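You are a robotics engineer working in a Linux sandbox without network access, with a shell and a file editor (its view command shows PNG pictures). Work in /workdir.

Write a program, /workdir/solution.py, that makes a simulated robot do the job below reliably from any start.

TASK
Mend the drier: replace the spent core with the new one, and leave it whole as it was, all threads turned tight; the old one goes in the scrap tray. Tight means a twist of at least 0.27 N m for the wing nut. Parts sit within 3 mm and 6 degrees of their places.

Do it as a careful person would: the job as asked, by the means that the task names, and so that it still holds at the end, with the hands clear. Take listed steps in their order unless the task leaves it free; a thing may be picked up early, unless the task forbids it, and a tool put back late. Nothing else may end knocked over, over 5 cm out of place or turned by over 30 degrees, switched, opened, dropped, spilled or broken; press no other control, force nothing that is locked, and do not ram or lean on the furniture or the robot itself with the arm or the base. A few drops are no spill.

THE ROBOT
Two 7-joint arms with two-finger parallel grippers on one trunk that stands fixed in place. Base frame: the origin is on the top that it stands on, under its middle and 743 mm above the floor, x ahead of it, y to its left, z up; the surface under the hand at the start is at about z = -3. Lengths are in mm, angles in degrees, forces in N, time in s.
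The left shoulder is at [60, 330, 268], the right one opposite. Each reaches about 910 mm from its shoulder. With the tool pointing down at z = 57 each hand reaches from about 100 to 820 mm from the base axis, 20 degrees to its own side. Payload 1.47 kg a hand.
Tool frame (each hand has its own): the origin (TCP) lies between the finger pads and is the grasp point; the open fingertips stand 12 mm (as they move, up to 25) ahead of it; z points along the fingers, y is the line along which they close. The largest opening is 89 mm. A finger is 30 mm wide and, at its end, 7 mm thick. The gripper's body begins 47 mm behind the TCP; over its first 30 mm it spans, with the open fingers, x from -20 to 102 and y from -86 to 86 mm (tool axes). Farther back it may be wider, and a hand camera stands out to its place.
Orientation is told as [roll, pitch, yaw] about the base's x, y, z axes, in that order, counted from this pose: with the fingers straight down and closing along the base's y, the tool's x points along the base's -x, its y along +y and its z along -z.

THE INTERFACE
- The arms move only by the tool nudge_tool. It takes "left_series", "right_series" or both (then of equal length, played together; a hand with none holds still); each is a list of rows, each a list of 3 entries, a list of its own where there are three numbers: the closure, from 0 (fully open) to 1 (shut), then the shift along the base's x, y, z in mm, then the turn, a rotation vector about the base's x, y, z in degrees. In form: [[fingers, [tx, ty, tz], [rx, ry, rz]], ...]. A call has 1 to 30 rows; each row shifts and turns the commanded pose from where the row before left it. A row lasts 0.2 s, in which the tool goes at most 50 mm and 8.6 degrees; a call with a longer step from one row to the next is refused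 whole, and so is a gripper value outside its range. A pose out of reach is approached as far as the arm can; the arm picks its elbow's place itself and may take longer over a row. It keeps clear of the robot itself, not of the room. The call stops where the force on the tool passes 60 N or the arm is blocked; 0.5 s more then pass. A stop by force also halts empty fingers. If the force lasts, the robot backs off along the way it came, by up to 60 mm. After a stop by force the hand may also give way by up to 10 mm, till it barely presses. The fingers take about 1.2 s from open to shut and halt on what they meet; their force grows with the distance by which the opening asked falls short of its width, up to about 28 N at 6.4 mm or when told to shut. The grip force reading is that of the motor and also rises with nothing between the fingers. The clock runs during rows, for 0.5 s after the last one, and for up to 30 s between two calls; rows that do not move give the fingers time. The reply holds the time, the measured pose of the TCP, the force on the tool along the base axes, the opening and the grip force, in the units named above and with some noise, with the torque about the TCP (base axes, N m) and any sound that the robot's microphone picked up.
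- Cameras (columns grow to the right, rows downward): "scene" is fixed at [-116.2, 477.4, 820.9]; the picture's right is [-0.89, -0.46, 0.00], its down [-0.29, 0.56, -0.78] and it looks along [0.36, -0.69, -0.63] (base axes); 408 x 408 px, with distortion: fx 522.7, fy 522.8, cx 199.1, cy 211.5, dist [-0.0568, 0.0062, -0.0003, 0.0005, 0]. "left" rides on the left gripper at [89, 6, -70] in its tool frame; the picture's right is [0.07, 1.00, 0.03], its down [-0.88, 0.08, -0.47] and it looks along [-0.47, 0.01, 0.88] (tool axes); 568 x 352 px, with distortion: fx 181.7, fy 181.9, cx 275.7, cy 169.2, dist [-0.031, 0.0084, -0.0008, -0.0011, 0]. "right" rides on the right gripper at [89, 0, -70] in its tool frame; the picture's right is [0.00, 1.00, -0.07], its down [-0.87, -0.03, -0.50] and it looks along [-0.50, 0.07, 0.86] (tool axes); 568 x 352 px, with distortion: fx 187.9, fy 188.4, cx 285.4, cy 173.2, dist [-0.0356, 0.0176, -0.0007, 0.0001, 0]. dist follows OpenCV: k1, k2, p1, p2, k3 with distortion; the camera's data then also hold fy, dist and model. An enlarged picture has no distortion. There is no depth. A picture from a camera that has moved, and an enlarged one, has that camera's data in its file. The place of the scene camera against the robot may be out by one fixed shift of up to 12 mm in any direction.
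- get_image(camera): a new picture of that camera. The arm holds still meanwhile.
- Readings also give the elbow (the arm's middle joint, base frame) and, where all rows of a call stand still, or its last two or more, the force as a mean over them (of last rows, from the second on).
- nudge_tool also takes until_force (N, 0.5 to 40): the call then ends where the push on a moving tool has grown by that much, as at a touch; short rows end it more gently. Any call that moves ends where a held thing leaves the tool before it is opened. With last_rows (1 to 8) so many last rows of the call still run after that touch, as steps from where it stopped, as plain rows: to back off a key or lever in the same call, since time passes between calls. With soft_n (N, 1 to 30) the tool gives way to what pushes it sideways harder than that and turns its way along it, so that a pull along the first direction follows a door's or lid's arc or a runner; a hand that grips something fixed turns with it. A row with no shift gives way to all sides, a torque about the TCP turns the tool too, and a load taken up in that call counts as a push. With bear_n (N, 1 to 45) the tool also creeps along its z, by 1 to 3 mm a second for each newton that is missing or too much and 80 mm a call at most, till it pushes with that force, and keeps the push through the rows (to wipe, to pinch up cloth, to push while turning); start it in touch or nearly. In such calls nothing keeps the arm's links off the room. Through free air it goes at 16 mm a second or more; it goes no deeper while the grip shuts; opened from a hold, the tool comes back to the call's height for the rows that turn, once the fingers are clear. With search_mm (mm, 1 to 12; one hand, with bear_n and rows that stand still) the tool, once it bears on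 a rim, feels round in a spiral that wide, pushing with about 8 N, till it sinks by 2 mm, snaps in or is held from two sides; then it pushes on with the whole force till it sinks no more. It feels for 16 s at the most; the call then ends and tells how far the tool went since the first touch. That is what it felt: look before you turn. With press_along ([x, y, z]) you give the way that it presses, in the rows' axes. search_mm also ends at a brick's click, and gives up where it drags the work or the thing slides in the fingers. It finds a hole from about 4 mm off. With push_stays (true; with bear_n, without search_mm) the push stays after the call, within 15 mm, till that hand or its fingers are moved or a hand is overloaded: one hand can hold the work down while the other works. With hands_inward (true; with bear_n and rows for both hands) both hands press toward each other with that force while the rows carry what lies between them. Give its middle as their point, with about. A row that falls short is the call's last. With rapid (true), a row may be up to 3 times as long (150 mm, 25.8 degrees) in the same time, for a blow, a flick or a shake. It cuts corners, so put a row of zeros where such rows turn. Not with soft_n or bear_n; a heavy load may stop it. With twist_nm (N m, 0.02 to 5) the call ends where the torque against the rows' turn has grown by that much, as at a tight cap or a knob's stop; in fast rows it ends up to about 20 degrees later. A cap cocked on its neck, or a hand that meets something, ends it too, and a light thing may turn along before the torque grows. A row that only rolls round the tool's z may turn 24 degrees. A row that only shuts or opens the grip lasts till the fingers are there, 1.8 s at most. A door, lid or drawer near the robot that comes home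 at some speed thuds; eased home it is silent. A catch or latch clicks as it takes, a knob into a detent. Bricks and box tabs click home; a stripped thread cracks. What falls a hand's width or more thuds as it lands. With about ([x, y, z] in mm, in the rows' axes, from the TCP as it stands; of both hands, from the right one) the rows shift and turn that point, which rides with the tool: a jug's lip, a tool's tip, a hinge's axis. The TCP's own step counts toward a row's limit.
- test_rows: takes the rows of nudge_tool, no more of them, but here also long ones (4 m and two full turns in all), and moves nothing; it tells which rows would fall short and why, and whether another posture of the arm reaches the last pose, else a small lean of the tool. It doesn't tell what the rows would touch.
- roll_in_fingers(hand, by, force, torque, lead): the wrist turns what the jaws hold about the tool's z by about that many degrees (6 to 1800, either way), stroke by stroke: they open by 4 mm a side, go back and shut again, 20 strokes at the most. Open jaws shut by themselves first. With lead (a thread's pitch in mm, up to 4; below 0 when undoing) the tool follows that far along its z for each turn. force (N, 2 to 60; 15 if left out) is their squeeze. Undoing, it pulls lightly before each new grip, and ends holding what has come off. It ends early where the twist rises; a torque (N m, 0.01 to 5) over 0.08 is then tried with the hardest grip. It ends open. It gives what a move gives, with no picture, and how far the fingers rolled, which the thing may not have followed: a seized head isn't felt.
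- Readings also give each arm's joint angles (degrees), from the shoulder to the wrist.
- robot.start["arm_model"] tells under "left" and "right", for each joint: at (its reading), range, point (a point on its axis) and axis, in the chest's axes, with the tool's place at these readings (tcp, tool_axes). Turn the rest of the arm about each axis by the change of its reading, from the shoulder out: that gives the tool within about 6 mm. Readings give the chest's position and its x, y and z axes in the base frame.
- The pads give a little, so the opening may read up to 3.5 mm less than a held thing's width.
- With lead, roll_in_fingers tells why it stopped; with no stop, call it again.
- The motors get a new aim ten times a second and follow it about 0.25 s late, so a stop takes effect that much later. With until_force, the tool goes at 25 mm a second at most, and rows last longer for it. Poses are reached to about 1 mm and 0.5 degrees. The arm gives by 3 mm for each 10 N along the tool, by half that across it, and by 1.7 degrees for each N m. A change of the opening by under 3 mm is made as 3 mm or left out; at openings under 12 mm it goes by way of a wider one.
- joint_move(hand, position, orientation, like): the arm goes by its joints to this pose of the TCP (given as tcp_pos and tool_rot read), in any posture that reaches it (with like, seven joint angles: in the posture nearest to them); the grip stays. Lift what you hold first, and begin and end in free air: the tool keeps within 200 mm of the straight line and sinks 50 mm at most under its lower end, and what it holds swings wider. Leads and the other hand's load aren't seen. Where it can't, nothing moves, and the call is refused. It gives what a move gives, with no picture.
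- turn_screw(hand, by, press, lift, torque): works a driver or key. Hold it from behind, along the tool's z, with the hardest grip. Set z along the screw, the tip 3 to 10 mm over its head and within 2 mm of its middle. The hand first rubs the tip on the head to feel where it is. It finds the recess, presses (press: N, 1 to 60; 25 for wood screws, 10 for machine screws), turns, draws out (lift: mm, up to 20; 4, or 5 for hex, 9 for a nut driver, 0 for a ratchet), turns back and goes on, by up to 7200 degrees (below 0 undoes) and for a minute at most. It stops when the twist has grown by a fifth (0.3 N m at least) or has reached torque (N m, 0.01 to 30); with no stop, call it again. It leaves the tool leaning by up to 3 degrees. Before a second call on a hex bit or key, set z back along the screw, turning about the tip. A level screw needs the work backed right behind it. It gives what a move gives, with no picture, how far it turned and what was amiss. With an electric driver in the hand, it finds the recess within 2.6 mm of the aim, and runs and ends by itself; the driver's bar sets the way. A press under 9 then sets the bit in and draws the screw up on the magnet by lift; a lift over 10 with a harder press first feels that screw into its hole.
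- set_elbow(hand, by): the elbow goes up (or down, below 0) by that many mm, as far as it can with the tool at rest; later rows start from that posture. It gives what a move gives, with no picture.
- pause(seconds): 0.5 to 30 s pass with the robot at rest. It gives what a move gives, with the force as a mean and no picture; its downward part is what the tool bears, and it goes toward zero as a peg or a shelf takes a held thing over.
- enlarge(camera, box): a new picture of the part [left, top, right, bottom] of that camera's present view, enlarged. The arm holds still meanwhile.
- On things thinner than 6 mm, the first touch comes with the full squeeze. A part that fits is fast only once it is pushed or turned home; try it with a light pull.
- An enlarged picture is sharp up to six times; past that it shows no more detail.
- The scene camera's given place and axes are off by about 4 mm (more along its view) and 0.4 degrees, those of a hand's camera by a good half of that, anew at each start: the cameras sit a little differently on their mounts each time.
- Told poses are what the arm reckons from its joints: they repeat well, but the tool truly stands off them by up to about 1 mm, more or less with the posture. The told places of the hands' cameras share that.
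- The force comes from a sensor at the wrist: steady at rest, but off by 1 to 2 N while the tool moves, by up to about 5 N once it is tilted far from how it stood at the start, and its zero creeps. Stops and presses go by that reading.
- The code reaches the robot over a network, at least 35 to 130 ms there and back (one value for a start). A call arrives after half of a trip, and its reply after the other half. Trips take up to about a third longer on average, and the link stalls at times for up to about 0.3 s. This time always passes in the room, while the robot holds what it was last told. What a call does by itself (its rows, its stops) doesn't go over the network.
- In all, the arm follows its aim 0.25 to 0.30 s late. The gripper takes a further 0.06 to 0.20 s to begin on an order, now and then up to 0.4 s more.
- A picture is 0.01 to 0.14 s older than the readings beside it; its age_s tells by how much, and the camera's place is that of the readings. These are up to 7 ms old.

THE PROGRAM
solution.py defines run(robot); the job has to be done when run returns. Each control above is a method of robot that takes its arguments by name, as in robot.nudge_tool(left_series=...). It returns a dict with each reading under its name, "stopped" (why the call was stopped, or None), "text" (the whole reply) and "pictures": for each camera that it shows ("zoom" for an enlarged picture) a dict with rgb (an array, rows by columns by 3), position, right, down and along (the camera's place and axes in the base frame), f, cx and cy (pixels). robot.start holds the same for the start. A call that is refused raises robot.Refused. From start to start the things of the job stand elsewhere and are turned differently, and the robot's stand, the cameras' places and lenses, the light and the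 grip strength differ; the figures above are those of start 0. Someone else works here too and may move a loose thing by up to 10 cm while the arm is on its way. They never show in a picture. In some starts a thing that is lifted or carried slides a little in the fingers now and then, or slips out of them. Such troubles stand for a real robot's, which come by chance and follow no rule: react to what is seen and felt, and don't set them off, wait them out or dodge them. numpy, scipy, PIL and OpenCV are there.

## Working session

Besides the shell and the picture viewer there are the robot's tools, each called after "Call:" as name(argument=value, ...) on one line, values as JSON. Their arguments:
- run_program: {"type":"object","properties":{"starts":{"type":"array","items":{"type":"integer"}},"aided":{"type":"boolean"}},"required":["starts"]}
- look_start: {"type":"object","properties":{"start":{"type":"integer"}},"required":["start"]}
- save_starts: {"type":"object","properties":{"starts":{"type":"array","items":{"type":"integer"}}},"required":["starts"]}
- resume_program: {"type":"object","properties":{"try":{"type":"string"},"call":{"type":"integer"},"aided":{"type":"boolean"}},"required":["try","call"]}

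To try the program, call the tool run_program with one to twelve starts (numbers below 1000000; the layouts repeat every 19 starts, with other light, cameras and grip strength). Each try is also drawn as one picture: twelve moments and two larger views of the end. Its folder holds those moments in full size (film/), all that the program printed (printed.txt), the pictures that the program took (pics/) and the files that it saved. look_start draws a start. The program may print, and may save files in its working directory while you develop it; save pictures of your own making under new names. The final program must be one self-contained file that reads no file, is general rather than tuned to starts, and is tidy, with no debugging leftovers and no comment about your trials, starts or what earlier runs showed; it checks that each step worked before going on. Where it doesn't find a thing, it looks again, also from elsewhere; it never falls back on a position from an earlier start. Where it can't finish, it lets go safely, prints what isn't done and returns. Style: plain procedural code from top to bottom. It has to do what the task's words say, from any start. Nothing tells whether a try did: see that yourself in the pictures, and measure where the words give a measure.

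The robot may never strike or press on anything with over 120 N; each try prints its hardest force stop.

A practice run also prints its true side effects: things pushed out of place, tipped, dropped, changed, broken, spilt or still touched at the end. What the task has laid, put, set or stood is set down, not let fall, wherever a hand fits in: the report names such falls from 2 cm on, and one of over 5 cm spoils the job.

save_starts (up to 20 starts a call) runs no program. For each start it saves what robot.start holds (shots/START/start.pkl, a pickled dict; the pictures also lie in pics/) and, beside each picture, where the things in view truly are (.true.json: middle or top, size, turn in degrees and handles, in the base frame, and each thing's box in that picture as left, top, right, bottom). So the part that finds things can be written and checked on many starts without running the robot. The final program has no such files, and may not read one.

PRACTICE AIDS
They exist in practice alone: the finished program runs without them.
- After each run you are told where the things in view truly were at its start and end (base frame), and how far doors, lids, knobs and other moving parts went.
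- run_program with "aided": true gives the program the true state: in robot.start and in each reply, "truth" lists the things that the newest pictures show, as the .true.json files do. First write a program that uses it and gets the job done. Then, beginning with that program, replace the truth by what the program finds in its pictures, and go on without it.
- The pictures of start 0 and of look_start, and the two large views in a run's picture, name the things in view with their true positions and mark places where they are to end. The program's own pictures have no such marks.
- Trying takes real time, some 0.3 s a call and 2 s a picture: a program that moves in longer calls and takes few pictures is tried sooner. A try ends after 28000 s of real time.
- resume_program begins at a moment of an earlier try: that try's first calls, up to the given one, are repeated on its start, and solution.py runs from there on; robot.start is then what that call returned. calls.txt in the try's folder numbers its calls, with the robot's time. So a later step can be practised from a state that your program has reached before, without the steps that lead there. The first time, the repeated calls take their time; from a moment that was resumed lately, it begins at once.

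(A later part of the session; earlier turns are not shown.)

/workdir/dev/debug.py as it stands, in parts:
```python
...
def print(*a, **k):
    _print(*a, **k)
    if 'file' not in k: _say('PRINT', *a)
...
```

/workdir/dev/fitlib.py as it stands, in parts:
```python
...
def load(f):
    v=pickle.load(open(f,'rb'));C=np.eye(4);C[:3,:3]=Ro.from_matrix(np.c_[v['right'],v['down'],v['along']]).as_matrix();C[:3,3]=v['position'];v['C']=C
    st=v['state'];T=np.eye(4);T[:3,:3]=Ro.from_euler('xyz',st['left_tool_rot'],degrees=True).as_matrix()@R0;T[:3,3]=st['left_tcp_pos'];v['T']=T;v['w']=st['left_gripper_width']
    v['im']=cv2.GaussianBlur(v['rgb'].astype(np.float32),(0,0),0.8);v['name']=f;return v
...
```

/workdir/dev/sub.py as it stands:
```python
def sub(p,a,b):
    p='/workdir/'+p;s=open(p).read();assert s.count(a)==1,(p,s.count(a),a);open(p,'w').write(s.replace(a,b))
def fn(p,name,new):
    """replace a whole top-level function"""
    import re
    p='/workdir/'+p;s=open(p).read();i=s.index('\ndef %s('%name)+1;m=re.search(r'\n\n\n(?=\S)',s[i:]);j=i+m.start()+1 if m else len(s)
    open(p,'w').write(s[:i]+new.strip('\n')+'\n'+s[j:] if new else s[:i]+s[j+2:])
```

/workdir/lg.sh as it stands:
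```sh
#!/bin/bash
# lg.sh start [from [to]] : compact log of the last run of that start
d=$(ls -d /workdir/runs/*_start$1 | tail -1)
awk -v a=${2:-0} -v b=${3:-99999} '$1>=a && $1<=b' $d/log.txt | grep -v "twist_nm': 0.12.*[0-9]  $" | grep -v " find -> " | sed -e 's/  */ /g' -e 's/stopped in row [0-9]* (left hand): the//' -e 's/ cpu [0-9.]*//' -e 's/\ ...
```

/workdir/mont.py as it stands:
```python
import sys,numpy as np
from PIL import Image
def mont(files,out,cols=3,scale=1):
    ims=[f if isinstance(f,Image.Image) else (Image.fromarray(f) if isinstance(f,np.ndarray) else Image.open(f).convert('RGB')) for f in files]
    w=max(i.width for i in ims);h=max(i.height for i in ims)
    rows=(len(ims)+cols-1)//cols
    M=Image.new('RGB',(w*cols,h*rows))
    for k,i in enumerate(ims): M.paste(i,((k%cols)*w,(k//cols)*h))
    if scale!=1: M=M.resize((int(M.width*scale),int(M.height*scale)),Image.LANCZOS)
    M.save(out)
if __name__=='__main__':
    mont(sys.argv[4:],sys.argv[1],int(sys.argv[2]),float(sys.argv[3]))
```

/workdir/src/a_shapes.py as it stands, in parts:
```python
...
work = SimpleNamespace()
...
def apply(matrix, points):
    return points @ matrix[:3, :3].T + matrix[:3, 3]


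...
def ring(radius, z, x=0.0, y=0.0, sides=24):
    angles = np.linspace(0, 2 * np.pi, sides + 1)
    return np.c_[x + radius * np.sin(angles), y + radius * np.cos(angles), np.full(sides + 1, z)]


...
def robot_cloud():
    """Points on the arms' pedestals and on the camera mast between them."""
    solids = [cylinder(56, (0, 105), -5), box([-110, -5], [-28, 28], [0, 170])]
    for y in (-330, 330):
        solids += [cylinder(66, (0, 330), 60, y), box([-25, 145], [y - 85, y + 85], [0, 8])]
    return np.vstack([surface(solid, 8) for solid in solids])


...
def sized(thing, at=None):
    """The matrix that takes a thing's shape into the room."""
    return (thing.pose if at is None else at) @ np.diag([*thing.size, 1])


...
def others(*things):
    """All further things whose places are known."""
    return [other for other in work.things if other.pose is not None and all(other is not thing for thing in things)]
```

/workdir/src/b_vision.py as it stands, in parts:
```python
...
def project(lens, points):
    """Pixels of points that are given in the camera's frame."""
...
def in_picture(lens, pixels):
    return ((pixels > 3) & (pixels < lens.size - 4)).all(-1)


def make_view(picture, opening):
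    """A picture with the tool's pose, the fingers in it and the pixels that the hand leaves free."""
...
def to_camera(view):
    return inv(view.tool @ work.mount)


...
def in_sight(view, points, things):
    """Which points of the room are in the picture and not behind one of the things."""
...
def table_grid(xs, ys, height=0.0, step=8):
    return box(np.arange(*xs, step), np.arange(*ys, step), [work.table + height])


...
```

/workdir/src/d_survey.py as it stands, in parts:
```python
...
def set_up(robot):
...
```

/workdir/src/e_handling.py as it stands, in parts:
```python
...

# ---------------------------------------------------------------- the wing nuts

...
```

```bash
cd /workdir; W=170 ./lg.sh 200 | grep -v " x left" | head -30;  W=150 ./lg.sh 200 | grep " x left" | sed 's/.*(row//' | head -5; echo; W=170 ./lg.sh 201 | grep -v "straddle" | sed -n '8,200p' | sed 's/ foot [-0-9.]* yaw/ y/g; s/ tilt / t/g; s/identify -> /id /; s/wing nut/nut/'
```

```text
 18.1 find_on_table -> 0.6 shell [152.9 -113.8 110.4] foot 36.2 yaw 82.6 tilt 0.0 | true [152, -111, 110] foot 39.0 yaw -97.0 tilt 0 v0-3 c11
 32.2 identify -> True wing nut [144.1 -171.2 167.5] foot 154.8 yaw 113.1 tilt 0.5 | true [144, -171, 168] foot 155.0 yaw 113.0 tilt 0 v5-11 q 0.90 l 0.36 c26
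 32.2 identify -> True wing nut [158.6 -51.8 165.1] foot 152.5 yaw 83.2 tilt 0.3 | true [159, -52, 166] foot 153.0 yaw -97.0 tilt 0 v5-11 q 0.89 l 0.36 c26
 32.2 measure_drier -> v4-12 c26
 32.2 mount [-2.1 -1. 1.7] [0.2 -0.2 0.1] size 0.964 table -3.5 shell [151.3 -111.6 110.9] foot 37.9 yaw 83.2 tilt 0.0 | true [152, -111, 110] foot 39.0 yaw -97.0 tilt 0
 32.2 find_on_table -> 0.73 leaflet [380.5 -365.8 124.3] foot -1.4 yaw 63.1 tilt 0.0 | true [380, -367, 124] foot -3.0 yaw -117.0 tilt 0 v0-10 c26
 32.2 find_on_table -> 0.69 scrap tray [136.9 147.7 13.1] foot -3.4 yaw 114.3 tilt 0.0 | true [138, 148, 15] foot -3.0 yaw -66.0 tilt 0 v0-10 c26
 32.2 find_on_table -> 0.88 new core [45. -218. 36.8] foot -4.7 yaw -1.3 tilt 0.0 | true [46, -218, 39] foot -3.0 yaw -98.0 tilt 0 v0-10 c26
 32.2 survey -> None v0-12 c26
 72.4 identify -> True shell [151.5 -111.6 111.5] foot 38.5 yaw 83.1 tilt 0.1 | true [152, -111, 110] foot 39.0 yaw -97.0 tilt 0 v13-14 q 0.86 l 0.24 c33
 80.5 identify -> True scrap tray [137.1 148.4 13.8] foot -2.7 yaw 114.4 tilt 0.0 | true [138, 148, 15] foot -3.0 yaw -66.0 tilt 0 v15-16 q 0.83 l 0.37 c39
 94.0 identify -> False new core [45. -218. 36.8] foot -4.7 yaw -1.3 tilt 0.0 | true [46, -218, 39] foot -3.0 yaw -98.0 tilt 0 v18-19 q 0.71 l 0.05 c47
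 94.0 identify -> False new core [45. -218. 36.8] foot -4.7 yaw -1.3 tilt 0.0 | true [46, -218, 39] foot -3.0 yaw -98.0 tilt 0 v18-19 q 0.71 l 0.05 c47
 104.8 identify -> False new core [617.2 -118.6 22.1] foot 22.1 yaw 0.0 tilt 90.0 | true [46, -218, 39] foot -3.0 yaw -98.0 tilt 0 q 0.00 l 0.00 c68
 104.8 identify -> False new core [617.7 -118.3 22.1] foot 22.1 yaw 180.0 tilt 90.0 | true [46, -218, 39] foot -3.0 yaw -98.0 tilt 0 q 0.00 l 0.00 c80
 129.6 identify -> False new core [110.3 145.7 22.1] foot 22.1 yaw -60.0 tilt 90.0 | true [46, -218, 39] foot -3.0 yaw -98.0 tilt 0 v24-25 q 0.28 l 0.11 c86
 129.6 identify -> False new core [617.2 -118.6 22.1] foot 22.1 yaw 0.0 tilt 90.0 | true [46, -218, 39] foot -3.0 yaw -98.0 tilt 0 q 0.00 l 0.00 c86
 129.6 identify -> False new core [617.7 -118.3 22.1] foot 22.1 yaw 180.0 tilt 90.0 | true [46, -218, 39] foot -3.0 yaw -98.0 tilt 0 q 0.00 l 0.00 c86
 129.6 identify -> False new core [110.3 145.7 22.1] foot 22.1 yaw -60.0 tilt 90.0 | true [46, -218, 39] foot -3.0 yaw -98.0 tilt 0 v24-25 q 0.33 l 0.11 c86
 129.6 hunt -> False new core [110.3 145.7 22.1] foot 22.1 yaw -60.0 tilt 90.0 | true [46, -218, 39] foot -3.0 yaw -98.0 tilt 0 v20-25 c86
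 142.1 identify -> False new core [606.3 -193.2 22.1] foot 22.1 yaw 160.0 tilt 90.0 | true [46, -218, 39] foot -3.0 yaw -98.0 tilt 0 q 0.00 l 0.00 c113
 142.1 identify -> False new core [614.6 -196.9 22.1] foot 22.1 yaw -20.0 tilt 90.0 | true [46, -218, 39] foot -3.0 yaw -98.0 tilt 0 q 0.00 l 0.00 c131
 142.1 identify -> False new core [614. -197.1 22.1] foot 22.1 yaw -20.0 tilt 90.0 | true [46, -218, 39] foot -3.0 yaw -98.0 tilt 0 q 0.00 l 0.00 c149
 142.1 identify -> False new core [606.3 -193.2 22.1] foot 22.1 yaw 160.0 tilt 90.0 | true [46, -218, 39] foot -3.0 yaw -98.0 tilt 0 q 0.00 l 0.00 c149
 142.1 identify -> False new core [614.6 -196.9 22.1] foot 22.1 yaw -20.0 tilt 90.0 | true [46, -218, 39] foot -3.0 yaw -98.0 tilt 0 q 0.00 l 0.00 c149
 142.1 identify -> False new core [614. -197.1 22.1] foot 22.1 yaw -20.0 tilt 90.0 | true [46, -218, 39] foot -3.0 yaw -98.0 tilt 0 q 0.00 l 0.00 c149
 142.1 hunt -> False new core [614. -197.1 22.1] foot 22.1 yaw -20.0 tilt 90.0 | true [46, -218, 39] foot -3.0 yaw -98.0 tilt 0 v26-29 c149
 169.0 identify -> False new core [614.6 -151.7 22.1] foot 22.1 yaw -10.0 tilt 90.0 | true [46, -218, 39] foot -3.0 yaw -98.0 tilt 0 q 0.00 l 0.00 c176
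 169.0 identify -> False new core [615.7 -154. 22.1] foot 22.1 yaw -10.0 tilt 90.0 | true [46, -218, 39] foot -3.0 yaw -98.0 tilt 0 q 0.00 l 0.00 c194
 192.7 identify -> False new core [132.3 93. 26.7] foot 26.7 yaw 120.0 tilt 90.0 | true [46, -218, 39] foot -3.0 yaw -98.0 tilt 0 v34-35 q 0.35 l 0.12 c200
 5: the arm is stretched; short by 26.0 mm and 14.0 degrees; no clear posture reaches the
 2: the arm is stretched; short by 5.0 mm and 0.0 degrees; no clear postur
 5: the arm is stretched; short by 39.0 mm and 21.0 degrees; no clear posture reaches 
 2: the arm is stretched; short by 60.0 mm and 4.0 degrees; no clear posture reaches the 
 2: the arm is stretched; short by 71.0 mm and 12.0 degrees; no clear posture reaches the

 28.4 find_on_table -> 0.91 new core [97. -219.9 29.9] y -2.4 t0.0 | true [96, -220, 30] y -114.0 t0 v0-10 c26
 28.4 survey -> None v0-12 c26
 67.6 id True shell [245.6 -94.4 97.3] y 86.8 t0.2 | true [245, -95, 95] y -93.0 t0 v13-14 q 0.87 l 0.25 c33
 75.9 id True scrap tray [303.3 161.1 9.9] y -0.1 t0.0 | true [304, 161, 10] y -90.0 t0 v16-17 q 0.90 l 0.42 c41
 93.5 id True new core [96.3 -219.6 29.8] y -2.0 t0.6 | true [96, -220, 30] y -114.0 t0 v19-21 q 0.78 l 0.33 c52
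 99.7 id True nut [242.4 -149.5 148.5] y 152.8 t0.2 | true [242, -150, 148] y -27.0 t0 v22-23 q 0.94 l 0.36 c58
 105.2 id True nut [248.3 -39.6 147. ] y 86.9 t0.1 | true [249, -40, 146] y -93.0 t0 v24-25 q 0.91 l 0.36 c64
 200.7 PRINT Mishap: the nut has slipped.
 201.9 . {} [385.2, -155.5, 214.3] -100.0 F [-0.2, -0.1, -0.7] Tz 0.01 w 0.0 the held thing left the tool; the comman 
 201.9 PRINT Mishap: the hand was  held thing left the tool; the commanded pose is now the measured one.
 211.1 id True shell [245.4 -94.5 97.4] y 86.9 t0.2 | true [245, -95, 95] y -93.0 t0 v26-27 q 0.89 l 0.29 c124
 219.1 id True scrap tray [303.6 161. 10.3] y -0.1 t0.0 | true [304, 161, 10] y -90.0 t0 v29-30 q 0.90 l 0.41 c132
 235.5 id True new core [96.4 -219.6 29.6] y -2.0 t0.7 | true [96, -220, 30] y -114.0 t0 v32-34 q 0.73 l 0.33 c143
 242.2 id True nut [248.6 -39.5 147. ] y 87.0 t0.2 | true [249, -40, 146] y -93.0 t0 v35-36 q 0.92 l 0.37 c149
 286.7 id True nut [436. -166.7 2.1] y 74.9 t92.3 | true [436, -167, -1] y 75.0 t90 v41-42 q 0.77 l 0.33 c164
 299.9 id True nut [435.5 -166.5 0.7] y 75.6 t92.8 | true [436, -167, -1] y 75.0 t90 v43-44 q 0.62 l 0.26 c171
 299.9 hunt -> True nut [435.5 -166.5 0.7] y 75.6 t92.8 | true [436, -167, -1] y 75.0 t90 v37-44 c171
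 306.2 elbow [234.0, 129.0, 402.2] [49.0, 53.1, 0.3, 33.4, 5.5, 101.9, 35.5]
 309.3 still_there -> True nut [436.8 -166.7 0.7] y 76.5 t92.8 | true [436, -167, -1] y 75.0 t90 v45-45 q 0.73 l 0.26 c176
 317.2 pick -> None nut [436.8 -166.7 0.7] y 76.5 t92.8 | true [436, -167, -1] y 75.0 t90 v45-45 c182
 317.2 tool [443.1 -167.8 19.3] yaw 166 lean [2.5 9.8] wrist 33 w 37.2
 328.4 look_in_hand -> True nut [430.4 -171.3 29.4] y -19.5 t17.4 | true [430, -173, 27] y -18.0 t18 v46-46 grip [-13. -0.1 21.5] [56
 330.7 . {'until_force': 5} [435.1, -155.4, 17.5] 71.4 F [0.0, -0.3, -0.1] Tz 0.02 w 37.2 the force on the tool changed by as much 
 330.7 lower_onto -> None nut [430. -170. 6.6] y -19.9 t20.0 | true [430, -173, 27] y -18.0 t18 v46-46 c187
 330.7 tool [435.1 -155.4 17.5] yaw 72 lean [-59.5 19. ] wrist -142 w 37.2
 331.7 x left hand would fall short: row 6 (row 6: the arm is stretched; short by 8.0 mm and 8.0 degrees; no clear posture reaches the last
 347.2 id True nut [429.9 -171.8 4.2] y -24.9 t15.1 | true [430, -172, 3] y -18.0 t0 v47-48 q 0.53 l 0.23 c207
 359.6 still_there -> False nut [429.9 -171.8 4.2] y -24.9 t15.1 | true [430, -172, 3] y -18.0 t0 v49-49 q 0.33 l 0.08 c212
 359.6 PRINT Mishap: the nut is not where it was.
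 359.6 x left hand would fall short: row 5 (row 5: the arm is stretched; short by 18.0 mm and 17.0 degrees; no clear posture reaches the la
 374.9 id True shell [245.6 -94.5 97.7] y 86.9 t0.2 | true [245, -95, 95] y -93.0 t0 v50-51 q 0.89 l 0.30 c232
 384.0 id True scrap tray [303.9 161.1 10.5] y -0.1 t0.0 | true [304, 161, 10] y -90.0 t0 v53-54 q 0.84 l 0.40 c240
 393.2 id True new core [96.6 -219.9 29.6] y -2.3 t0.5 | true [96, -220, 30] y -114.0 t0 v56-57 q 0.68 l 0.31 c248
 402.9 id True nut [430.3 -171.7 4.6] y -25.2 t11.1 | true [430, -172, 3] y -18.0 t0 v58-59 q 0.52 l 0.20 c254
 409.6 id True nut [248.4 -39.4 146.8] y 87.0 t0.2 | true [249, -40, 146] y -93.0 t0 v60-61 q 0.90 l 0.36 c260
 525.7 look_in_hand -> True nut [384.6 -65.4 24.2] y -119.8 t2.9 | true [384, -66, 25] y 60.0 t0 v63-63 grip [-1.4 -0.1 40.4] [2.6 -0
 527.9 . {'until_force': 5} [384.6, -65.6, 31.6] -119.5 F [-0.2, -0.1, -0.1] Tz 0.01 w 4.8 the force on the tool changed by as much 
 527.9 lower_onto -> None nut [385. -65. 4.6] y -120.0 t0.0 | true [384, -66, 25] y 60.0 t0 v62-63 c324
 527.9 tool [384.6 -65.6 31.6] yaw -120 lean [-0.2 0.2] wrist 89 w 4.8
 529.1 take_nut_off -> None nut [385. -65. 4.6] y -120.0 t0.0 | true [384, -66, 25] y 60.0 t0 v62-63 c325
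 536.0 id True nut [384.2 -66.1 4.6] y -119.3 t0.1 | true [384, -67, 3] y 60.0 t0 v64-65 q 0.81 l 0.38 c332
 543.2 still_there -> True shell [245.7 -94.4 97.7] y 87.0 t0.2 | true [245, -95, 95] y -93.0 t0 v67-67 q 0.87 l 0.25 c337
 548.2 pick -> None shell [245.7 -94.4 97.7] y 87.0 t0.2 | true [245, -95, 95] y -93.0 t0 v66-67 c340
 548.2 tool [245.6 -93.9 162.8] yaw 177 lean [-0.1 0.2] wrist 61 w 20.7
 557.1 look_in_hand -> True shell [491.1 26.1 77.7] y 100.2 t0.6 | true [491, 26, 76] y -80.0 t0 v69-69 grip [-0.2 0.4 136.5] [0.5 -0.2] q
 559.5 . {'until_force': 14} [490.7, 24.8, 129.1] -169.9 F [-0.1, 0.0, -6.2] Tz 0.0 w 20.7 the force on the tool changed by as much 
 559.5 lower_onto -> None shell [490. 25. 59.6] y 100.0 t0.0 | true [491, 26, 76] y -80.0 t0 v68-69 c346
 559.5 tool [490.7 24.8 129.1] yaw -170 lean [0.1 0. ] wrist 31 w 20.7
 568.1 id True shell [489.3 25.5 59.6] y 100.2 t0.1 | true [489, 25, 57] y -80.0 t0 v70-71 q 0.87 l 0.34 c354
 574.7 id True spring plate [245.4 -94.5 112.5] y 86.4 t0.4 | true [245, -95, 113] y -93.0 t0 v72-73 q 0.79 l 0.40 c360
 584.2 still_there -> True spring plate [245.3 -94.7 112.5] y 86.9 t0.4 | true [245, -95, 113] y -93.0 t0 v75-75 q 0.79 l 0.28 c365
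 590.0 pick -> None spring plate [245.3 -94.7 112.5] y 86.9 t0.4 | true [245, -95, 113] y -93.0 t0 v74-75 c370
 590.0 tool [244.5 -94.8 137.3] yaw 107 lean [-0.1 -0. ] wrist -11 w 24.9
 596.6 look_in_hand -> True spring plate [130.8 -63.1 26.2] y 80.0 t1.8 | true [131, -65, 30] y -100.0 t0 v77-77 grip [-1.8 0.1 41.7] [2.1
 598.9 . {'until_force': 5} [130.4, -65.6, 31.2] 100.1 F [-0.1, -0.3, 0.1] Tz 0.0 w 24.9 the force on the tool changed by as much 
 598.9 lower_onto -> None spring plate [130. -65. 7.1] y 80.0 t0.0 | true [131, -65, 30] y -100.0 t0 v76-77 c376
 598.9 tool [130.4 -65.6 31.2] yaw 100 lean [-0.4 -0.3] wrist -10 w 24.9
 607.6 id True spring plate [130. -65.1 6.4] y 79.7 t0.3 | true [130, -66, 7] y -100.0 t0 v78-79 q 0.82 l 0.42 c384
 617.1 id True spent core [245. -94.2 67.5] y 87.1 t0.9 | true [245, -95, 68] y -93.0 t0 v80-81 q 0.76 l 0.25 c390
 622.8 id False scrap tray [303.9 161.1 10.5] y -0.1 t0.0 | true [304, 161, 10] y -90.0 t0 v82-82 q 0.24 l 0.00 c393
 622.8 id False shell [489.3 25.5 59.6] y 100.2 t0.1 | true [489, 25, 57] y -80.0 t0 v82-82 q 0.19 l 0.00 c393
 625.1 still_there -> True spent core [245.1 -94.2 67.5] y 87.3 t0.9 | true [245, -95, 68] y -93.0 t0 v83-83 q 0.75 l 0.18 c395
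 631.0 pick -> None spent core [245.1 -94.2 67.5] y 87.3 t0.9 | true [245, -95, 68] y -93.0 t0 v82-83 c399
 631.0 tool [244.9 -94.7 102.4] yaw -103 lean [0.4 -0.4] wrist 132 w 48.1
 638.4 look_in_hand -> True spent core [304.2 162.4 80.3] y 90.3 t0.8 | true [304, 161, 80] y -90.0 t1 v85-85 grip [0.8 -0. 71.7] [0.6 0.1
 641.4 . {'until_force': 5} [304.3, 160.1, 68.8] -99.9 F [-0.7, 0.2, -0.5] Tz 0.0 w 48.1 the force on the tool changed by as much 
 641.4 lower_onto -> None spent core [303.9 161.1 34.8] y 90.0 t0.0 | true [304, 161, 80] y -90.0 t1 v84-85 c405
 641.4 tool [304.3 160.1 68.8] yaw -100 lean [-0.3 0.1] wrist 151 w 48.1
 649.9 id True spent core [304.5 161.1 34.4] y 90.3 t0.0 | true [305, 161, 34] y -90.0 t0 v86-87 q 0.80 l 0.39 c413
 661.6 elbow [337.8, 261.9, 349.8] [3.7, 76.7, 106.1, 121.1, -74.2, 87.3, -110.1]
 664.6 elbow [323.9, 200.0, 313.0] [16.0, 82.3, 96.4, 113.9, -85.8, 81.9, -151.4]
 666.0 still_there -> True new core [96.4 -220.3 29.6] y -2.1 t0.5 | true [96, -220, 30] y -114.0 t0 v90-90 q 0.68 l 0.24 c421
 671.9 pick -> None new core [96.4 -220.3 29.6] y -2.1 t0.5 | true [96, -220, 30] y -114.0 t0 v88-90 c425
 671.9 tool [97.9 -216. 67.8] yaw -102 lean [-11.3 2.8] wrist -151 w 48.5
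 676.5 id False scrap tray [303.9 161.1 10.5] y -0.1 t0.0 | true [304, 161, 10] y -90.0 t0 v91-91 q 0.31 l 0.01 c428
 679.0 look_in_hand -> True new core [245.7 -94.7 99. ] y 11.7 t1.1 | true [246, -95, 98] y -100.0 t1 v92-92 grip [11. 0.1 74.6] [-11. -0.
 683.1 . {'until_force': 5} [244.8, -91.5, 106.2] -87.9 F [-0.3, 0.0, -0.3] Tz 0.01 w 48.5 the force on the tool changed by as much 
 683.1 lower_onto -> None new core [245.4 -94.4 68.6] y 11.9 t0.0 | true [246, -95, 98] y -100.0 t1 v91-92 c433
 683.1 tool [244.8 -91.5 106.2] yaw -88 lean [-11. -0.3] wrist -152 w 48.5
 696.1 id True new core [244.9 -95.1 67.3] y 11.8 t0.1 | true [245, -96, 68] y -99.0 t0 v93-94 q 0.71 l 0.33 c443
 703.6 MOVED spring plate [[130.0, -66.0, 7.0]] [115.0, -32.0, 7.0] -101.0 0
 705.7 MOVED spring plate [[115.0, -32.0, 7.0]] [107.0, -14.0, 7.0] -102.0 0
 705.7 still_there -> False spring plate [130. -65.1 6.4] y 79.7 t0.3 | true [107, -14, 7] y -102.0 t0 v97-97 q 0.02 l 0.01 c450
 705.7 PRINT Mishap: the spring plate is not where it was.
 714.4 id True shell [489.1 25.5 59.5] y 100.2 t0.2 | true [489, 25, 57] y -80.0 t0 v98-99 q 0.86 l 0.32 c457
 722.5 id True scrap tray [303.6 160.7 10.7] y -0.2 t0.0 | true [304, 161, 10] y -90.0 t0 v101-102 q 0.83 l 0.38 c465
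 731.2 id False spring plate [130. -65.1 6.4] y 79.7 t0.3 | true [107, -14, 7] y -102.0 t0 v104-105 q 0.05 l 0.02 c473
 731.2 id False spring plate [130. -65.1 6.4] y 79.7 t0.3 | true [107, -14, 7] y -102.0 t0 v104-105 q 0.16 l 0.04 c473
 771.3 id True spring plate [106.3 -13.8 6.7] y 0.3 t0.8 | true [107, -14, 7] y -102.0 t0 v110-111 q 0.86 l 0.42 c488
 780.0 id True spring plate [106.8 -13.6 5.6] y -0.1 t1.3 | true [107, -14, 7] y -102.0 t0 v112-113 q 0.78 l 0.38 c494
 780.0 hunt -> True spring plate [106.8 -13.6 5.6] y -0.1 t1.3 | true [107, -14, 7] y -102.0 t0 v106-113 c494
 787.4 id True new core [244.6 -94.8 67.6] y 12.0 t0.6 | true [245, -96, 68] y -99.0 t0 v114-115 q 0.78 l 0.33 c500
 795.7 id True spent core [304.6 161.1 34.1] y 90.0 t0.3 | true [305, 161, 34] y -90.0 t0 v117-118 q 0.86 l 0.41 c508
 804.0 id True nut [429.6 -171.6 4.3] y -17.5 t0.4 | true [430, -172, 3] y -18.0 t0 v119-120 q 0.94 l 0.39 c514
 810.9 id True nut [383.8 -66. 4.6] y -119.4 t0.3 | true [384, -67, 3] y 60.0 t0 v121-122 q 0.90 l 0.39 c520
 819.7 id False scrap tray [303.6 160.7 10.7] y -0.2 t0.0 | true [304, 161, 10] y -90.0 t0 v123-123 q 0.24 l 0.00 c523
 822.8 still_there -> True spring plate [107.1 -13.8 5.6] y -0.2 t1.3 | true [107, -14, 7] y -102.0 t0 v125-125 q 0.70 l 0.29 c527
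 827.4 pick -> None spring plate [107.1 -13.8 5.6] y -0.2 t1.3 | true [107, -14, 7] y -102.0 t0 v123-125 c530
 827.4 tool [111.7 -12.5 33.5] yaw -160 lean [-2.8 11. ] wrist 67 w 24.3
 831.6 look_in_hand -> True spring plate [245.5 -94.9 131. ] y 44.9 t1.1 | true [245, -95, 133] y -57.0 t1 v126-126 grip [3.2 0.1 43. ] 
 835.3 . {'until_force': 5} [246.6, -89.9, 139.9] -115.2 F [-0.1, 0.0, -0.2] Tz 0.02 w 24.3 the force on the tool changed by as much 
 835.3 lower_onto -> None spring plate [244.5 -94.4 111.8] y 45.0 t0.0 | true [245, -95, 133] y -57.0 t1 v126-126 c536
 835.3 tool [246.6 -89.9 139.9] yaw -115 lean [-9.8 4.7] wrist 115 w 24.3
 848.6 id True spring plate [244.4 -93.8 112.4] y 45.5 t0.3 | true [244, -95, 113] y -57.0 t0 v127-128 q 0.84 l 0.36 c546
 855.1 still_there -> True shell [489.6 25.6 59.5] y 100.2 t0.2 | true [489, 25, 57] y -80.0 t0 v130-130 q 0.86 l 0.25 c551
 860.5 pick -> None shell [489.6 25.6 59.5] y 100.2 t0.2 | true [489, 25, 57] y -80.0 t0 v129-130 c555
 860.5 tool [490. 25.6 125.2] yaw -170 lean [0.2 0.3] wrist 23 w 20.7
 865.5 look_in_hand -> True shell [245.8 -95. 228.6] y 87.3 t0.1 | true [245, -96, 226] y -93.0 t0 v131-131 grip [0.7 0.6 132.8] [-0.3 -
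 871.4 look_in_hand -> True shell [245. -94.2 125.8] y 86.7 t0.1 | true [244, -95, 124] y -93.0 t0 v132-132 grip [0.9 0.7 132.9] [-0.4 -0.
 876.5 . {'until_force': 14} [245.5, -94.7, 163.1] 176.7 F [-0.1, 0.4, -6.2] Tz 0.02 w 20.7 the force on the tool changed by as much 
 876.5 lower_onto -> None shell [245.4 -94.4 97.3] y 86.9 t0.0 | true [244, -95, 124] y -93.0 t0 v131-132 c565
 876.5 tool [245.5 -94.7 163.1] yaw 177 lean [0.4 0.7] wrist 54 w 20.7
 885.2 id True shell [244.5 -94. 97. ] y 86.8 t0.3 | true [245, -95, 95] y -93.0 t0 v133-134 q 0.86 l 0.31 c573
 895.2 still_there -> True nut [430.3 -172. 4.3] y -17.6 t0.4 | true [430, -172, 3] y -18.0 t0 v135-135 q 0.90 l 0.32 c578
 900.3 pick -> None nut [430.3 -172. 4.3] y -17.6 t0.4 | true [430, -172, 3] y -18.0 t0 v135-135 c582
 900.3 tool [430.8 -172.5 30.8] yaw 162 lean [0.2 0.7] wrist 53 w 4.8
 905.4 look_in_hand -> True nut [242.1 -148.9 165.7] y 77.0 t0.8 | true [242, -150, 165] y 77.0 t1 v136-136 grip [-0. 0. 38.9] [-1.
 908.0 . {'until_force': 5} [242.8, -148.4, 180.1] -103.3 F [0.2, -0.6, -0.1] Tz 0.0 w 4.8 the force on the tool changed by as much 
 908.0 lower_onto -> None nut [242.5 -149. 155.1] y 76.9 t0.0 | true [242, -150, 165] y 77.0 t1 v136-136 c587
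 908.0 tool [242.8 -148.4 180.1] yaw -103 lean [-0.8 -0. ] wrist 151 w 4.8
 920.5 put_nut_on -> None nut [242.4 -149.1 154.3] y 125.7 t0.2 | true [242, -150, 165] y 77.0 t1 v135-136 c591
 927.0 id True nut [242.2 -149.5 152.2] y 125.4 t0.4 | true [242, -150, 151] y 125.0 t0 v137-138 q 0.93 l 0.34 c598
1029.5 . {'twist_nm': 0.12} [242.4, -149.7, 173.8] 107.7 F [-0.2, 0.1, -0.2] Tz -0.07 w 4.8 the torque grew by the amount asked; the 
1050.4 turn_tight -> True c670
1050.4 twists 73:0.36 72:0.36 70:0.38 69:0.39 68:0.42 66:0.36 66:0.36 64:0.44 63:0.37 62:0.42 61:0.39 60:0.40 59:0.43 58:0.43
1051.8 tighten_nut -> None nut [242.3 -149.2 147. ] y -35.0 t0.0 | true [242, -150, 151] y 125.0 t0 c671
1058.8 id True nut [242.4 -149.4 146.4] y -121.4 t0.5 | true [242, -150, 146] y -122.0 t0 v139-140 q 0.94 l 0.39 c678
1069.2 still_there -> True nut [383.8 -66.4 4.6] y -119.4 t0.3 | true [384, -67, 3] y 60.0 t0 v143-143 q 0.90 l 0.31 c685
1075.5 pick -> None nut [383.8 -66.4 4.6] y -119.4 t0.3 | true [384, -67, 3] y 60.0 t0 v141-143 c691
1075.5 tool [384.1 -65.9 31.7] yaw 61 lean [-0. 0.1] wrist -44 w 4.8
1077.5 . {} [384.0, -66.3, 156.2] 60.8 F [-0.5, 0.4, -0.5] Tz -0.01 w 0.0 the held thing left the tool; the comman 
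1080.0 PRINT Mishap: the nut has slipped.
1088.8 id True shell [245. -95.1 97.7] y 86.7 t0.5 | true [245, -95, 95] y -94.0 t1 v144-145 q 0.89 l 0.30 c701
1096.7 id True scrap tray [303.7 160.9 10.4] y -0.1 t0.0 | true [304, 161, 10] y -90.0 t0 v147-148 q 0.91 l 0.40 c709
1102.2 id True spent core [304.6 161.4 33.8] y 90.4 t0.2 | true [305, 161, 34] y -90.0 t0 v149-150 q 0.79 l 0.40 c715
1110.0 id True nut [242.4 -149.6 146.5] y -121.4 t0.3 | true [242, -150, 146] y -122.0 t0 v151-152 q 0.91 l 0.37 c721
1152.3 id True nut [383.8 -67.4 3.6] y 60.9 t1.1 | true [384, -69, 3] y 61.0 t0 v157-158 q 0.89 l 0.33 c736
1161.3 id True nut [383.9 -67.7 3.1] y 60.7 t0.6 | true [384, -69, 3] y 61.0 t0 v159-160 q 0.78 l 0.37 c742
1161.3 hunt -> True nut [383.9 -67.7 3.1] y 60.7 t0.6 | true [384, -69, 3] y 61.0 t0 v153-160 c742
1170.0 still_there -> True nut [384.6 -67.4 3.1] y 60.7 t0.6 | true [384, -69, 3] y 61.0 t0 v162-162 q 0.92 l 0.32 c747
1175.1 pick -> None nut [384.6 -67.4 3.1] y 60.7 t0.6 | true [384, -69, 3] y 61.0 t0 v161-162 c751
1175.1 tool [384.4 -67.3 29.4] yaw 61 lean [0.3 -0.9] wrist -61 w 4.8
1184.2 look_in_hand -> True nut [246.5 -38.6 167.6] y -83.3 t0.6 | true [247, -39, 168] y -83.0 t1 v163-163 grip [1.1 -0.1 37.9] [-
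1188.4 . {'until_force': 5} [248.8, -40.2, 178.5] -82.6 F [-0.5, 0.1, -0.1] Tz 0.01 w 4.8 the force on the tool changed by as much 
1188.4 lower_onto -> None nut [248.4 -39.8 155.1] y -83.1 t0.0 | true [247, -39, 168] y -83.0 t1 v163-163 c759
1188.4 tool [248.8 -40.2 178.5] yaw -83 lean [-0.7 0. ] wrist 157 w 4.8
1200.9 put_nut_on -> None nut [248.8 -39.5 154.3] y -39.2 t0.1 | true [247, -39, 168] y -83.0 t1 v161-163 c763
1208.8 id True nut [248.6 -39.1 152.1] y -38.7 t0.3 | true [249, -40, 151] y -39.0 t0 v164-165 q 0.92 l 0.35 c770
1279.6 . {'twist_nm': 0.12} [248.8, -39.5, 173.7] 161.3 F [-0.1, -0.1, -0.5] Tz -0.02 w 4.8 the torque grew by the amount asked; the 
1300.5 turn_tight -> False c830
1300.5 twists 101:0.11 82:0.13 62:0.11 58:0.12
1362.9 turn_tight -> True c902
1362.9 twists 85:0.35 84:0.37 82:0.36 81:0.37 79:0.36 78:0.35 76:0.39 75:0.43 74:0.40 73:0.38 72:0.44 70:0.38 70:0.43 68:0.42
1364.9 tighten_nut -> None nut [248.5 -39.4 147. ] y -102.5 t0.0 | true [249, -40, 151] y -39.0 t0 c903
1371.9 id True nut [248.4 -39.3 146.7] y -111.0 t0.3 | true [249, -40, 146] y -111.0 t0 v166-167 q 0.86 l 0.35 c910
1377.7 id True shell [245.5 -94.2 97.6] y 86.2 t0.2 | true [245, -95, 95] y -94.0 t0 v168-169 q 0.87 l 0.24 c916
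1385.2 id True scrap tray [303.3 161.1 10.3] y -0.1 t0.0 | true [304, 161, 10] y -90.0 t0 v171-172 q 0.89 l 0.41 c924
1390.7 id True spent core [304.8 161.1 34.1] y 90.8 t0.1 | true [305, 161, 34] y -90.0 t0 v173-174 q 0.79 l 0.40 c930
1399.7 id True nut [242.4 -149.4 146.6] y -121.2 t0.2 | true [242, -150, 146] y -121.0 t0 v175-176 q 0.93 l 0.37 c936
1405.6 id True nut [248.6 -39.3 147.3] y -111.0 t0.4 | true [249, -40, 146] y -111.0 t0 v177-178 q 0.92 l 0.40 c942
1420.5 turn_tight -> True c951
1420.5 twists -122:0.60 -123:0.71
1421.9 tighten_nut -> None nut [242.4 -149.2 146.6] y -121.9 t0.0 | true [242, -150, 146] y -121.0 t0 c952
1428.6 id True nut [242.5 -149.7 147. ] y -121.4 t0.1 | true [242, -150, 146] y -122.0 t0 v179-180 q 0.83 l 0.38 c959
1428.6 PRINT The drier is mended.
```

```bash
cd /workdir && cat >> dev/off.py <<'E'
import os
def rundir(start): return sorted(glob.glob('/workdir/runs/*_start%s'%start))[-1] if str(start).isdigit() else '/workdir/runs/'+start
def restore(start,n):
    """set up work as it was when view n was taken"""
    p=pickle.load(open(rundir(start)+'/v%03d.pkl'%n,'rb'))
    if not hasattr(work,'nuts'):
        set_up(SimpleNamespace(start=pickle.load(open('/workdir/shots/0/start.pkl','rb'))))
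    for k,v in p['work'].items(): setattr(work,k,v)
    for t,(a,s) in zip(work.things,p['things']): t.pose,t.size=a,s
    work.held=([t for t,h in zip(work.things,p['held']) if h]+[None])[0]; work.opening=p['opening']
    for nut,side in zip(work.nuts,(-1,1)): nut.side,nut.snug,nut.tight=side,False,False
    return p
def views(start,ns):
    V=[]
    for n in ns:
        p=pickle.load(open(rundir(start)+'/v%03d.pkl'%n,'rb'));p['rgb']=cv2.imdecode(p['rgb'],1)
        v=make_view(p,p['opening']);v.rgb=p['rgb'];v.truth=p['truth'];v.n=n;V.append(v)
    return V
def sheet(name,ims,cols=2):
    ims=[np.dstack([i]*3) if i.ndim==2 else i for i in ims];ims=[i if i.dtype==np.uint8 else (np.clip(i,0,1)*255).astype(np.uint8) for i in ims]
    ims+=[0*ims[0]]*(-len(ims)%cols)
    cv2.imwrite(name,np.vstack([np.hstack(ims[i:i+cols]) for i in range(0,len(ims),cols)])[...,::-1])
E
cat > /tmp/a.py <<'E'
exec(open('/workdir/dev/off.py').read())
restore(200,19);V=views(200,[18,19,21,27,1,6])
print(work.grey)
for v in V:
    u=project(v.lens,apply(to_camera(v),apply(sized(work.fresh),ring(19,86)))).astype(int);u=u[in_picture(v.lens,u)]
    if len(u): c=np.median(v.image[u[:,1],u[:,0]],axis=0);print(v.n,c,cv2.cvtColor((c/work.grey)[None,None].astype(np.float32),cv2.COLOR_RGB2HSV)[0,0]*[1,100,100],np.median(v.image[:117],axis=(0,1)),v.tool[:3,3])
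sheet('/tmp/a.png',[v.rgb for v in V])
E
python3 /tmp/a.py
```

```text
[142.7 133.3 124.4]
18 [171.7 182.8 165.1] [164.3  12.2 137.1] [112.8 120.8 111.9] [ -24.1 -177.9  142.2]
19 [182.6 193.6 172.4] [157.   11.9 145.2] [184.4 193.9 181.9] [  44.4 -218.2  297.8]
21 [157.  165.8 148. ] [157.4  11.6 124.4] [120.3 129.  122.5] [ 170.3 -160.6  360.1]
27 [189.5 199.5 178.8] [159.   11.3 149.6] [133.4 143.1 135.9] [279.4 -40.2 400.2]
6 [193.9 182.6 160.9] [ 69.2   5.6 137. ] [141.3 135.4 127. ] [ 152.3 -114.3  245. ]
```

View /tmp/a.png

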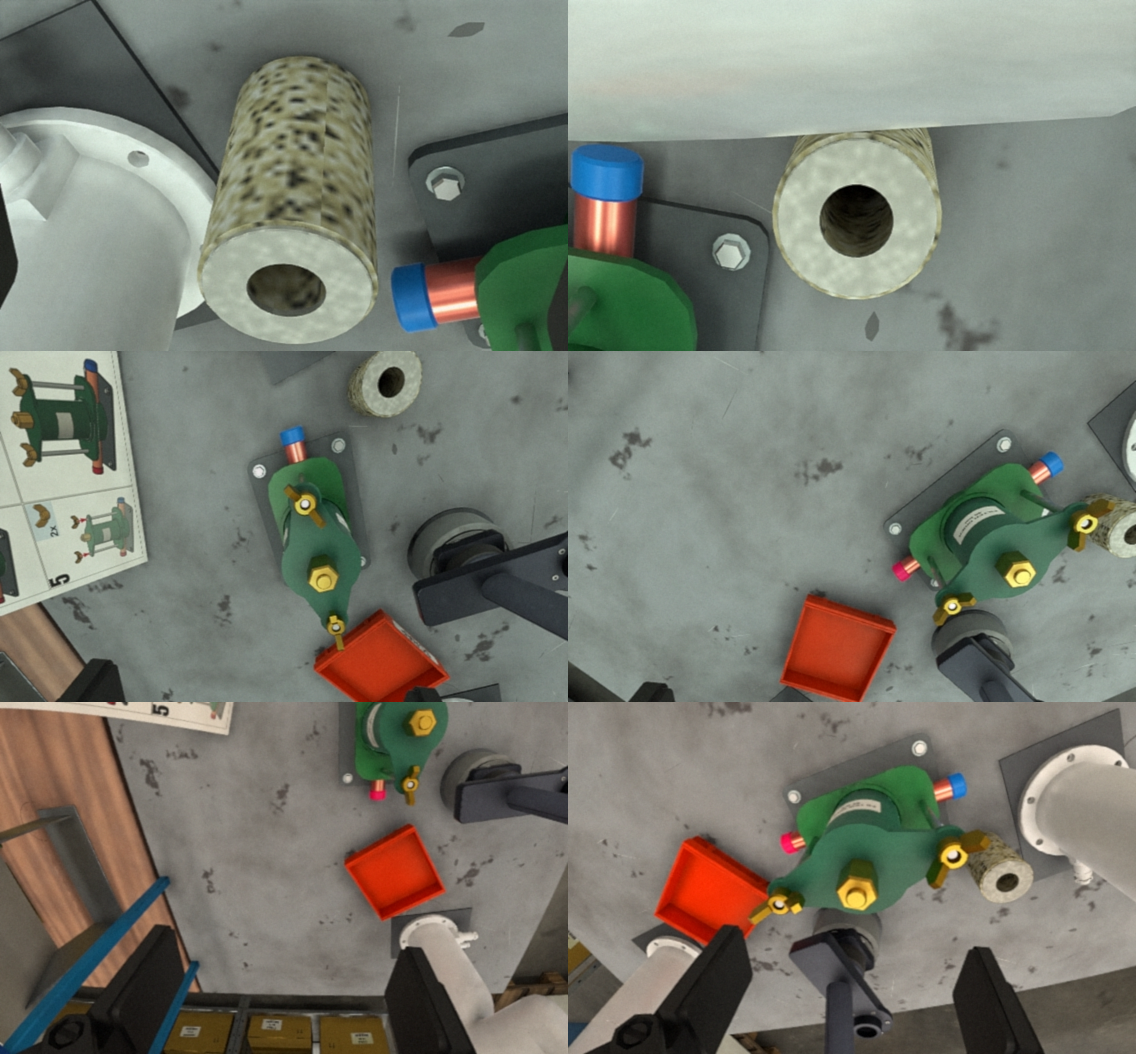

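```bash
cd /workdir && cat > /tmp/a.py <<'E'
exec(open('/workdir/dev/off.py').read())
for st,N in ((200,30),(201,75)):
  out=[]
  for n in range(N):
    restore(st,n);v=views(st,[n])[0]
    s=table_grid((100,580),(-260,260),step=6);s=s[in_sight(v,s,others())];u=project(v.lens,apply(to_camera(v),s)).astype(int);u=u[v.free[u[:,1],u[:,0]]>0]
    if len(u)>60:
        c=np.median(v.image[u[:,1],u[:,0]],axis=0);out.append('%d%s:%.0f,%.0f'%(n,'W' if v.lens.dist is not None else 'z',100*c[0]/c[1],100*c[2]/c[1]))
  print(st,' '.join(out))
restore(200,19);V=views(200,[0,1,2,3,6,27]);ims=[]
for v in V:
    im=v.rgb.copy();P=apply(to_camera(v),work.robot_cloud);u=project(v.lens,P[P[:,2]>30]).astype(int);u=u[in_picture(v.lens,u)];im[u[:,1],u[:,0]]=(255,255,0);ims.append(im)
sheet('/tmp/a.png',ims)
E
python3 /tmp/a.py
```

```text
200 0W:105,94 1W:107,94 2W:108,93 3W:105,94 4W:104,94 5z:93,95 6W:109,94 7z:111,95 8W:106,94 9z:95,95 10W:106,94 11z:93,95 12z:92,95 13z:93,95 14z:93,95 15z:98,95 16z:95,94 17W:105,94 18z:93,94 19z:93,94 20z:93,95 21z:93,95 22z:93,95 23z:93,95 24z:104,95 25z:101,95 26z:93,95 27z:93,95 28z:93,95 29z:93,95
201 0W:102,96 1W:102,96 2W:104,96 3W:100,96 4W:99,96 5z:99,90 6W:106,96 7z:101,90 8W:101,96 9z:102,89 10W:102,96 11z:100,90 12z:99,90 13z:99,89 14z:99,90 15W:99,96 16z:100,90 17z:100,90 18W:99,97 19z:99,91 20W:99,96 21z:99,89 22z:98,90 23z:99,89 24z:99,90 25z:99,90 26z:99,90 27z:99,90 28W:100,96 29z:100,90 30z:100,89 31W:99,96 32z:98,89 33W:99,96 34z:99,90 35z:99,90 36z:99,90 37z:99,89 38z:99,90 39z:99,90 40z:99,90 41z:99,90 42z:99,90 43z:99,90 44z:99,90 45z:99,90 46z:99,90 47z:99,90 48z:99,90 49z:99,90 50z:99,90 51z:99,90 52W:99,96 53z:100,89 54z:100,90 55W:99,96 56z:98,90 57z:99,89 58z:99,90 59z:98,90 60z:99,90 61z:99,90 62W:99,96 63z:99,90 64z:99,90 65z:99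,90 66W:99,96 67z:99,90 68W:99,96 69z:99,90 70z:99,90 71z:99,90 72z:99,90 73z:99,90 74W:99,96Traceback (most recent call last):
  File "/tmp/a.py", line 13, in <module>
    sheet('/tmp/a.png',ims)
    ~~~~~^^^^^^^^^^^^^^^^^^
  File "<string>", line 56, in sheet
    return _nx.concatenate(arrs, 1, dtype=dtype, casting=casting)
           ~~~~~~~~~~~~~~~^^^^^^^^^^^^^^^^^^^^^^^^^^^^^^^^^^^^^^^
ValueError: all the input array dimensions except for the concatenation axis must match exactly, but along dimension 0, the array at index 0 has size 352 and the array at index 1 has size 351
```

View /tmp/a.png

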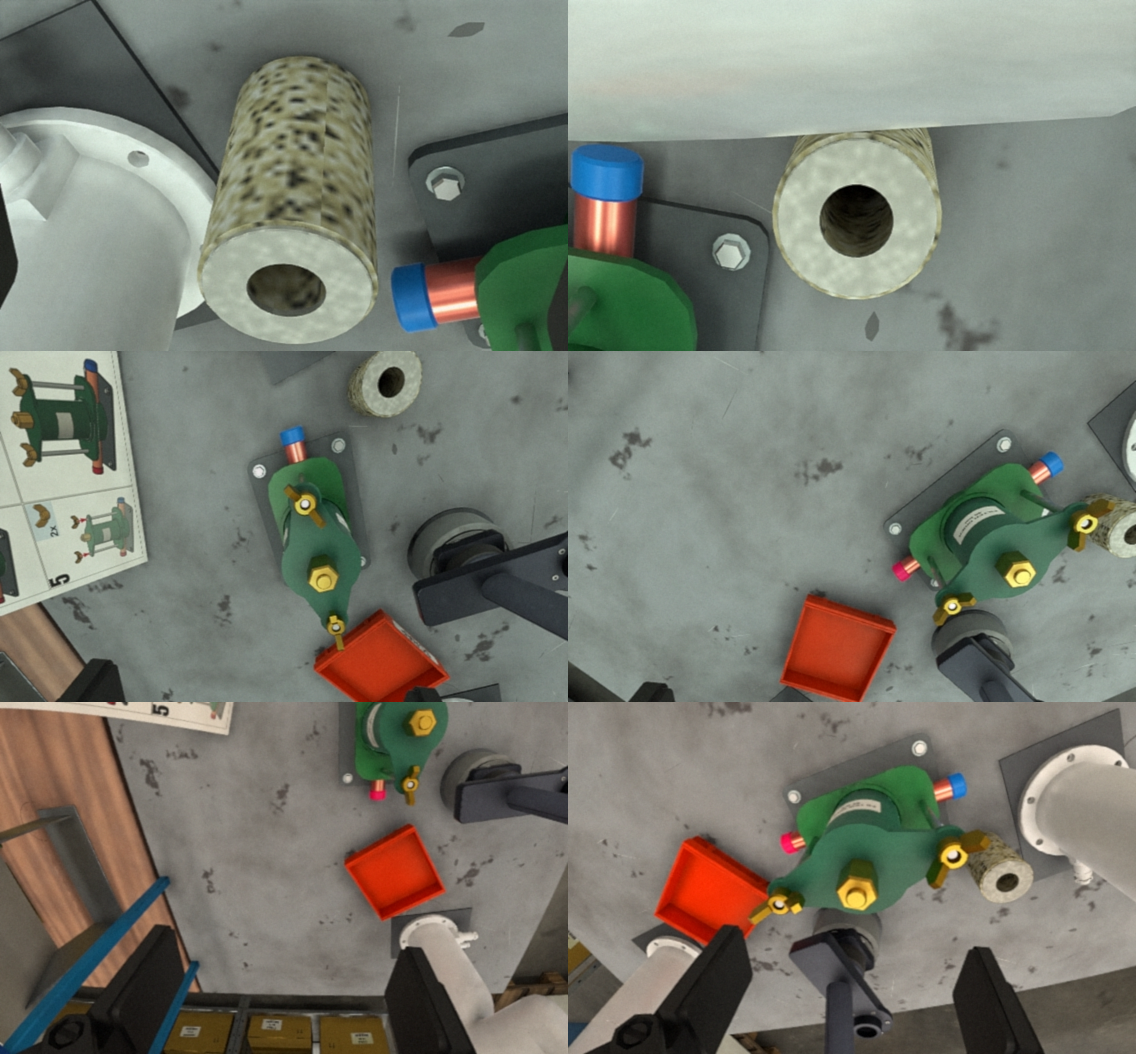

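```bash
cd /workdir && python3 - <<'E'
import sys; sys.path.insert(0,'dev')
from sub import *
sub('dev/off.py',"    ims+=[0*ims[0]]","    ims=[cv2.resize(i,ims[0].shape[1::-1]) for i in ims];ims+=[0*ims[0]]")
E
cat > /tmp/a.py <<'E'
exec(open('/workdir/dev/off.py').read())
restore(200,19);V=views(200,[0,2,3,6]);ims=[]
for v in V:
    im=v.rgb.copy();P=apply(to_camera(v),work.robot_cloud[::5]);u=project(v.lens,P[P[:,2]>30]).astype(int);u=u[in_picture(v.lens,u)];im[u[:,1],u[:,0]]=(255,255,0);ims.append(im)
sheet('/tmp/a.png',ims)
E
python3 /tmp/a.py
```

```text
(no output)
```

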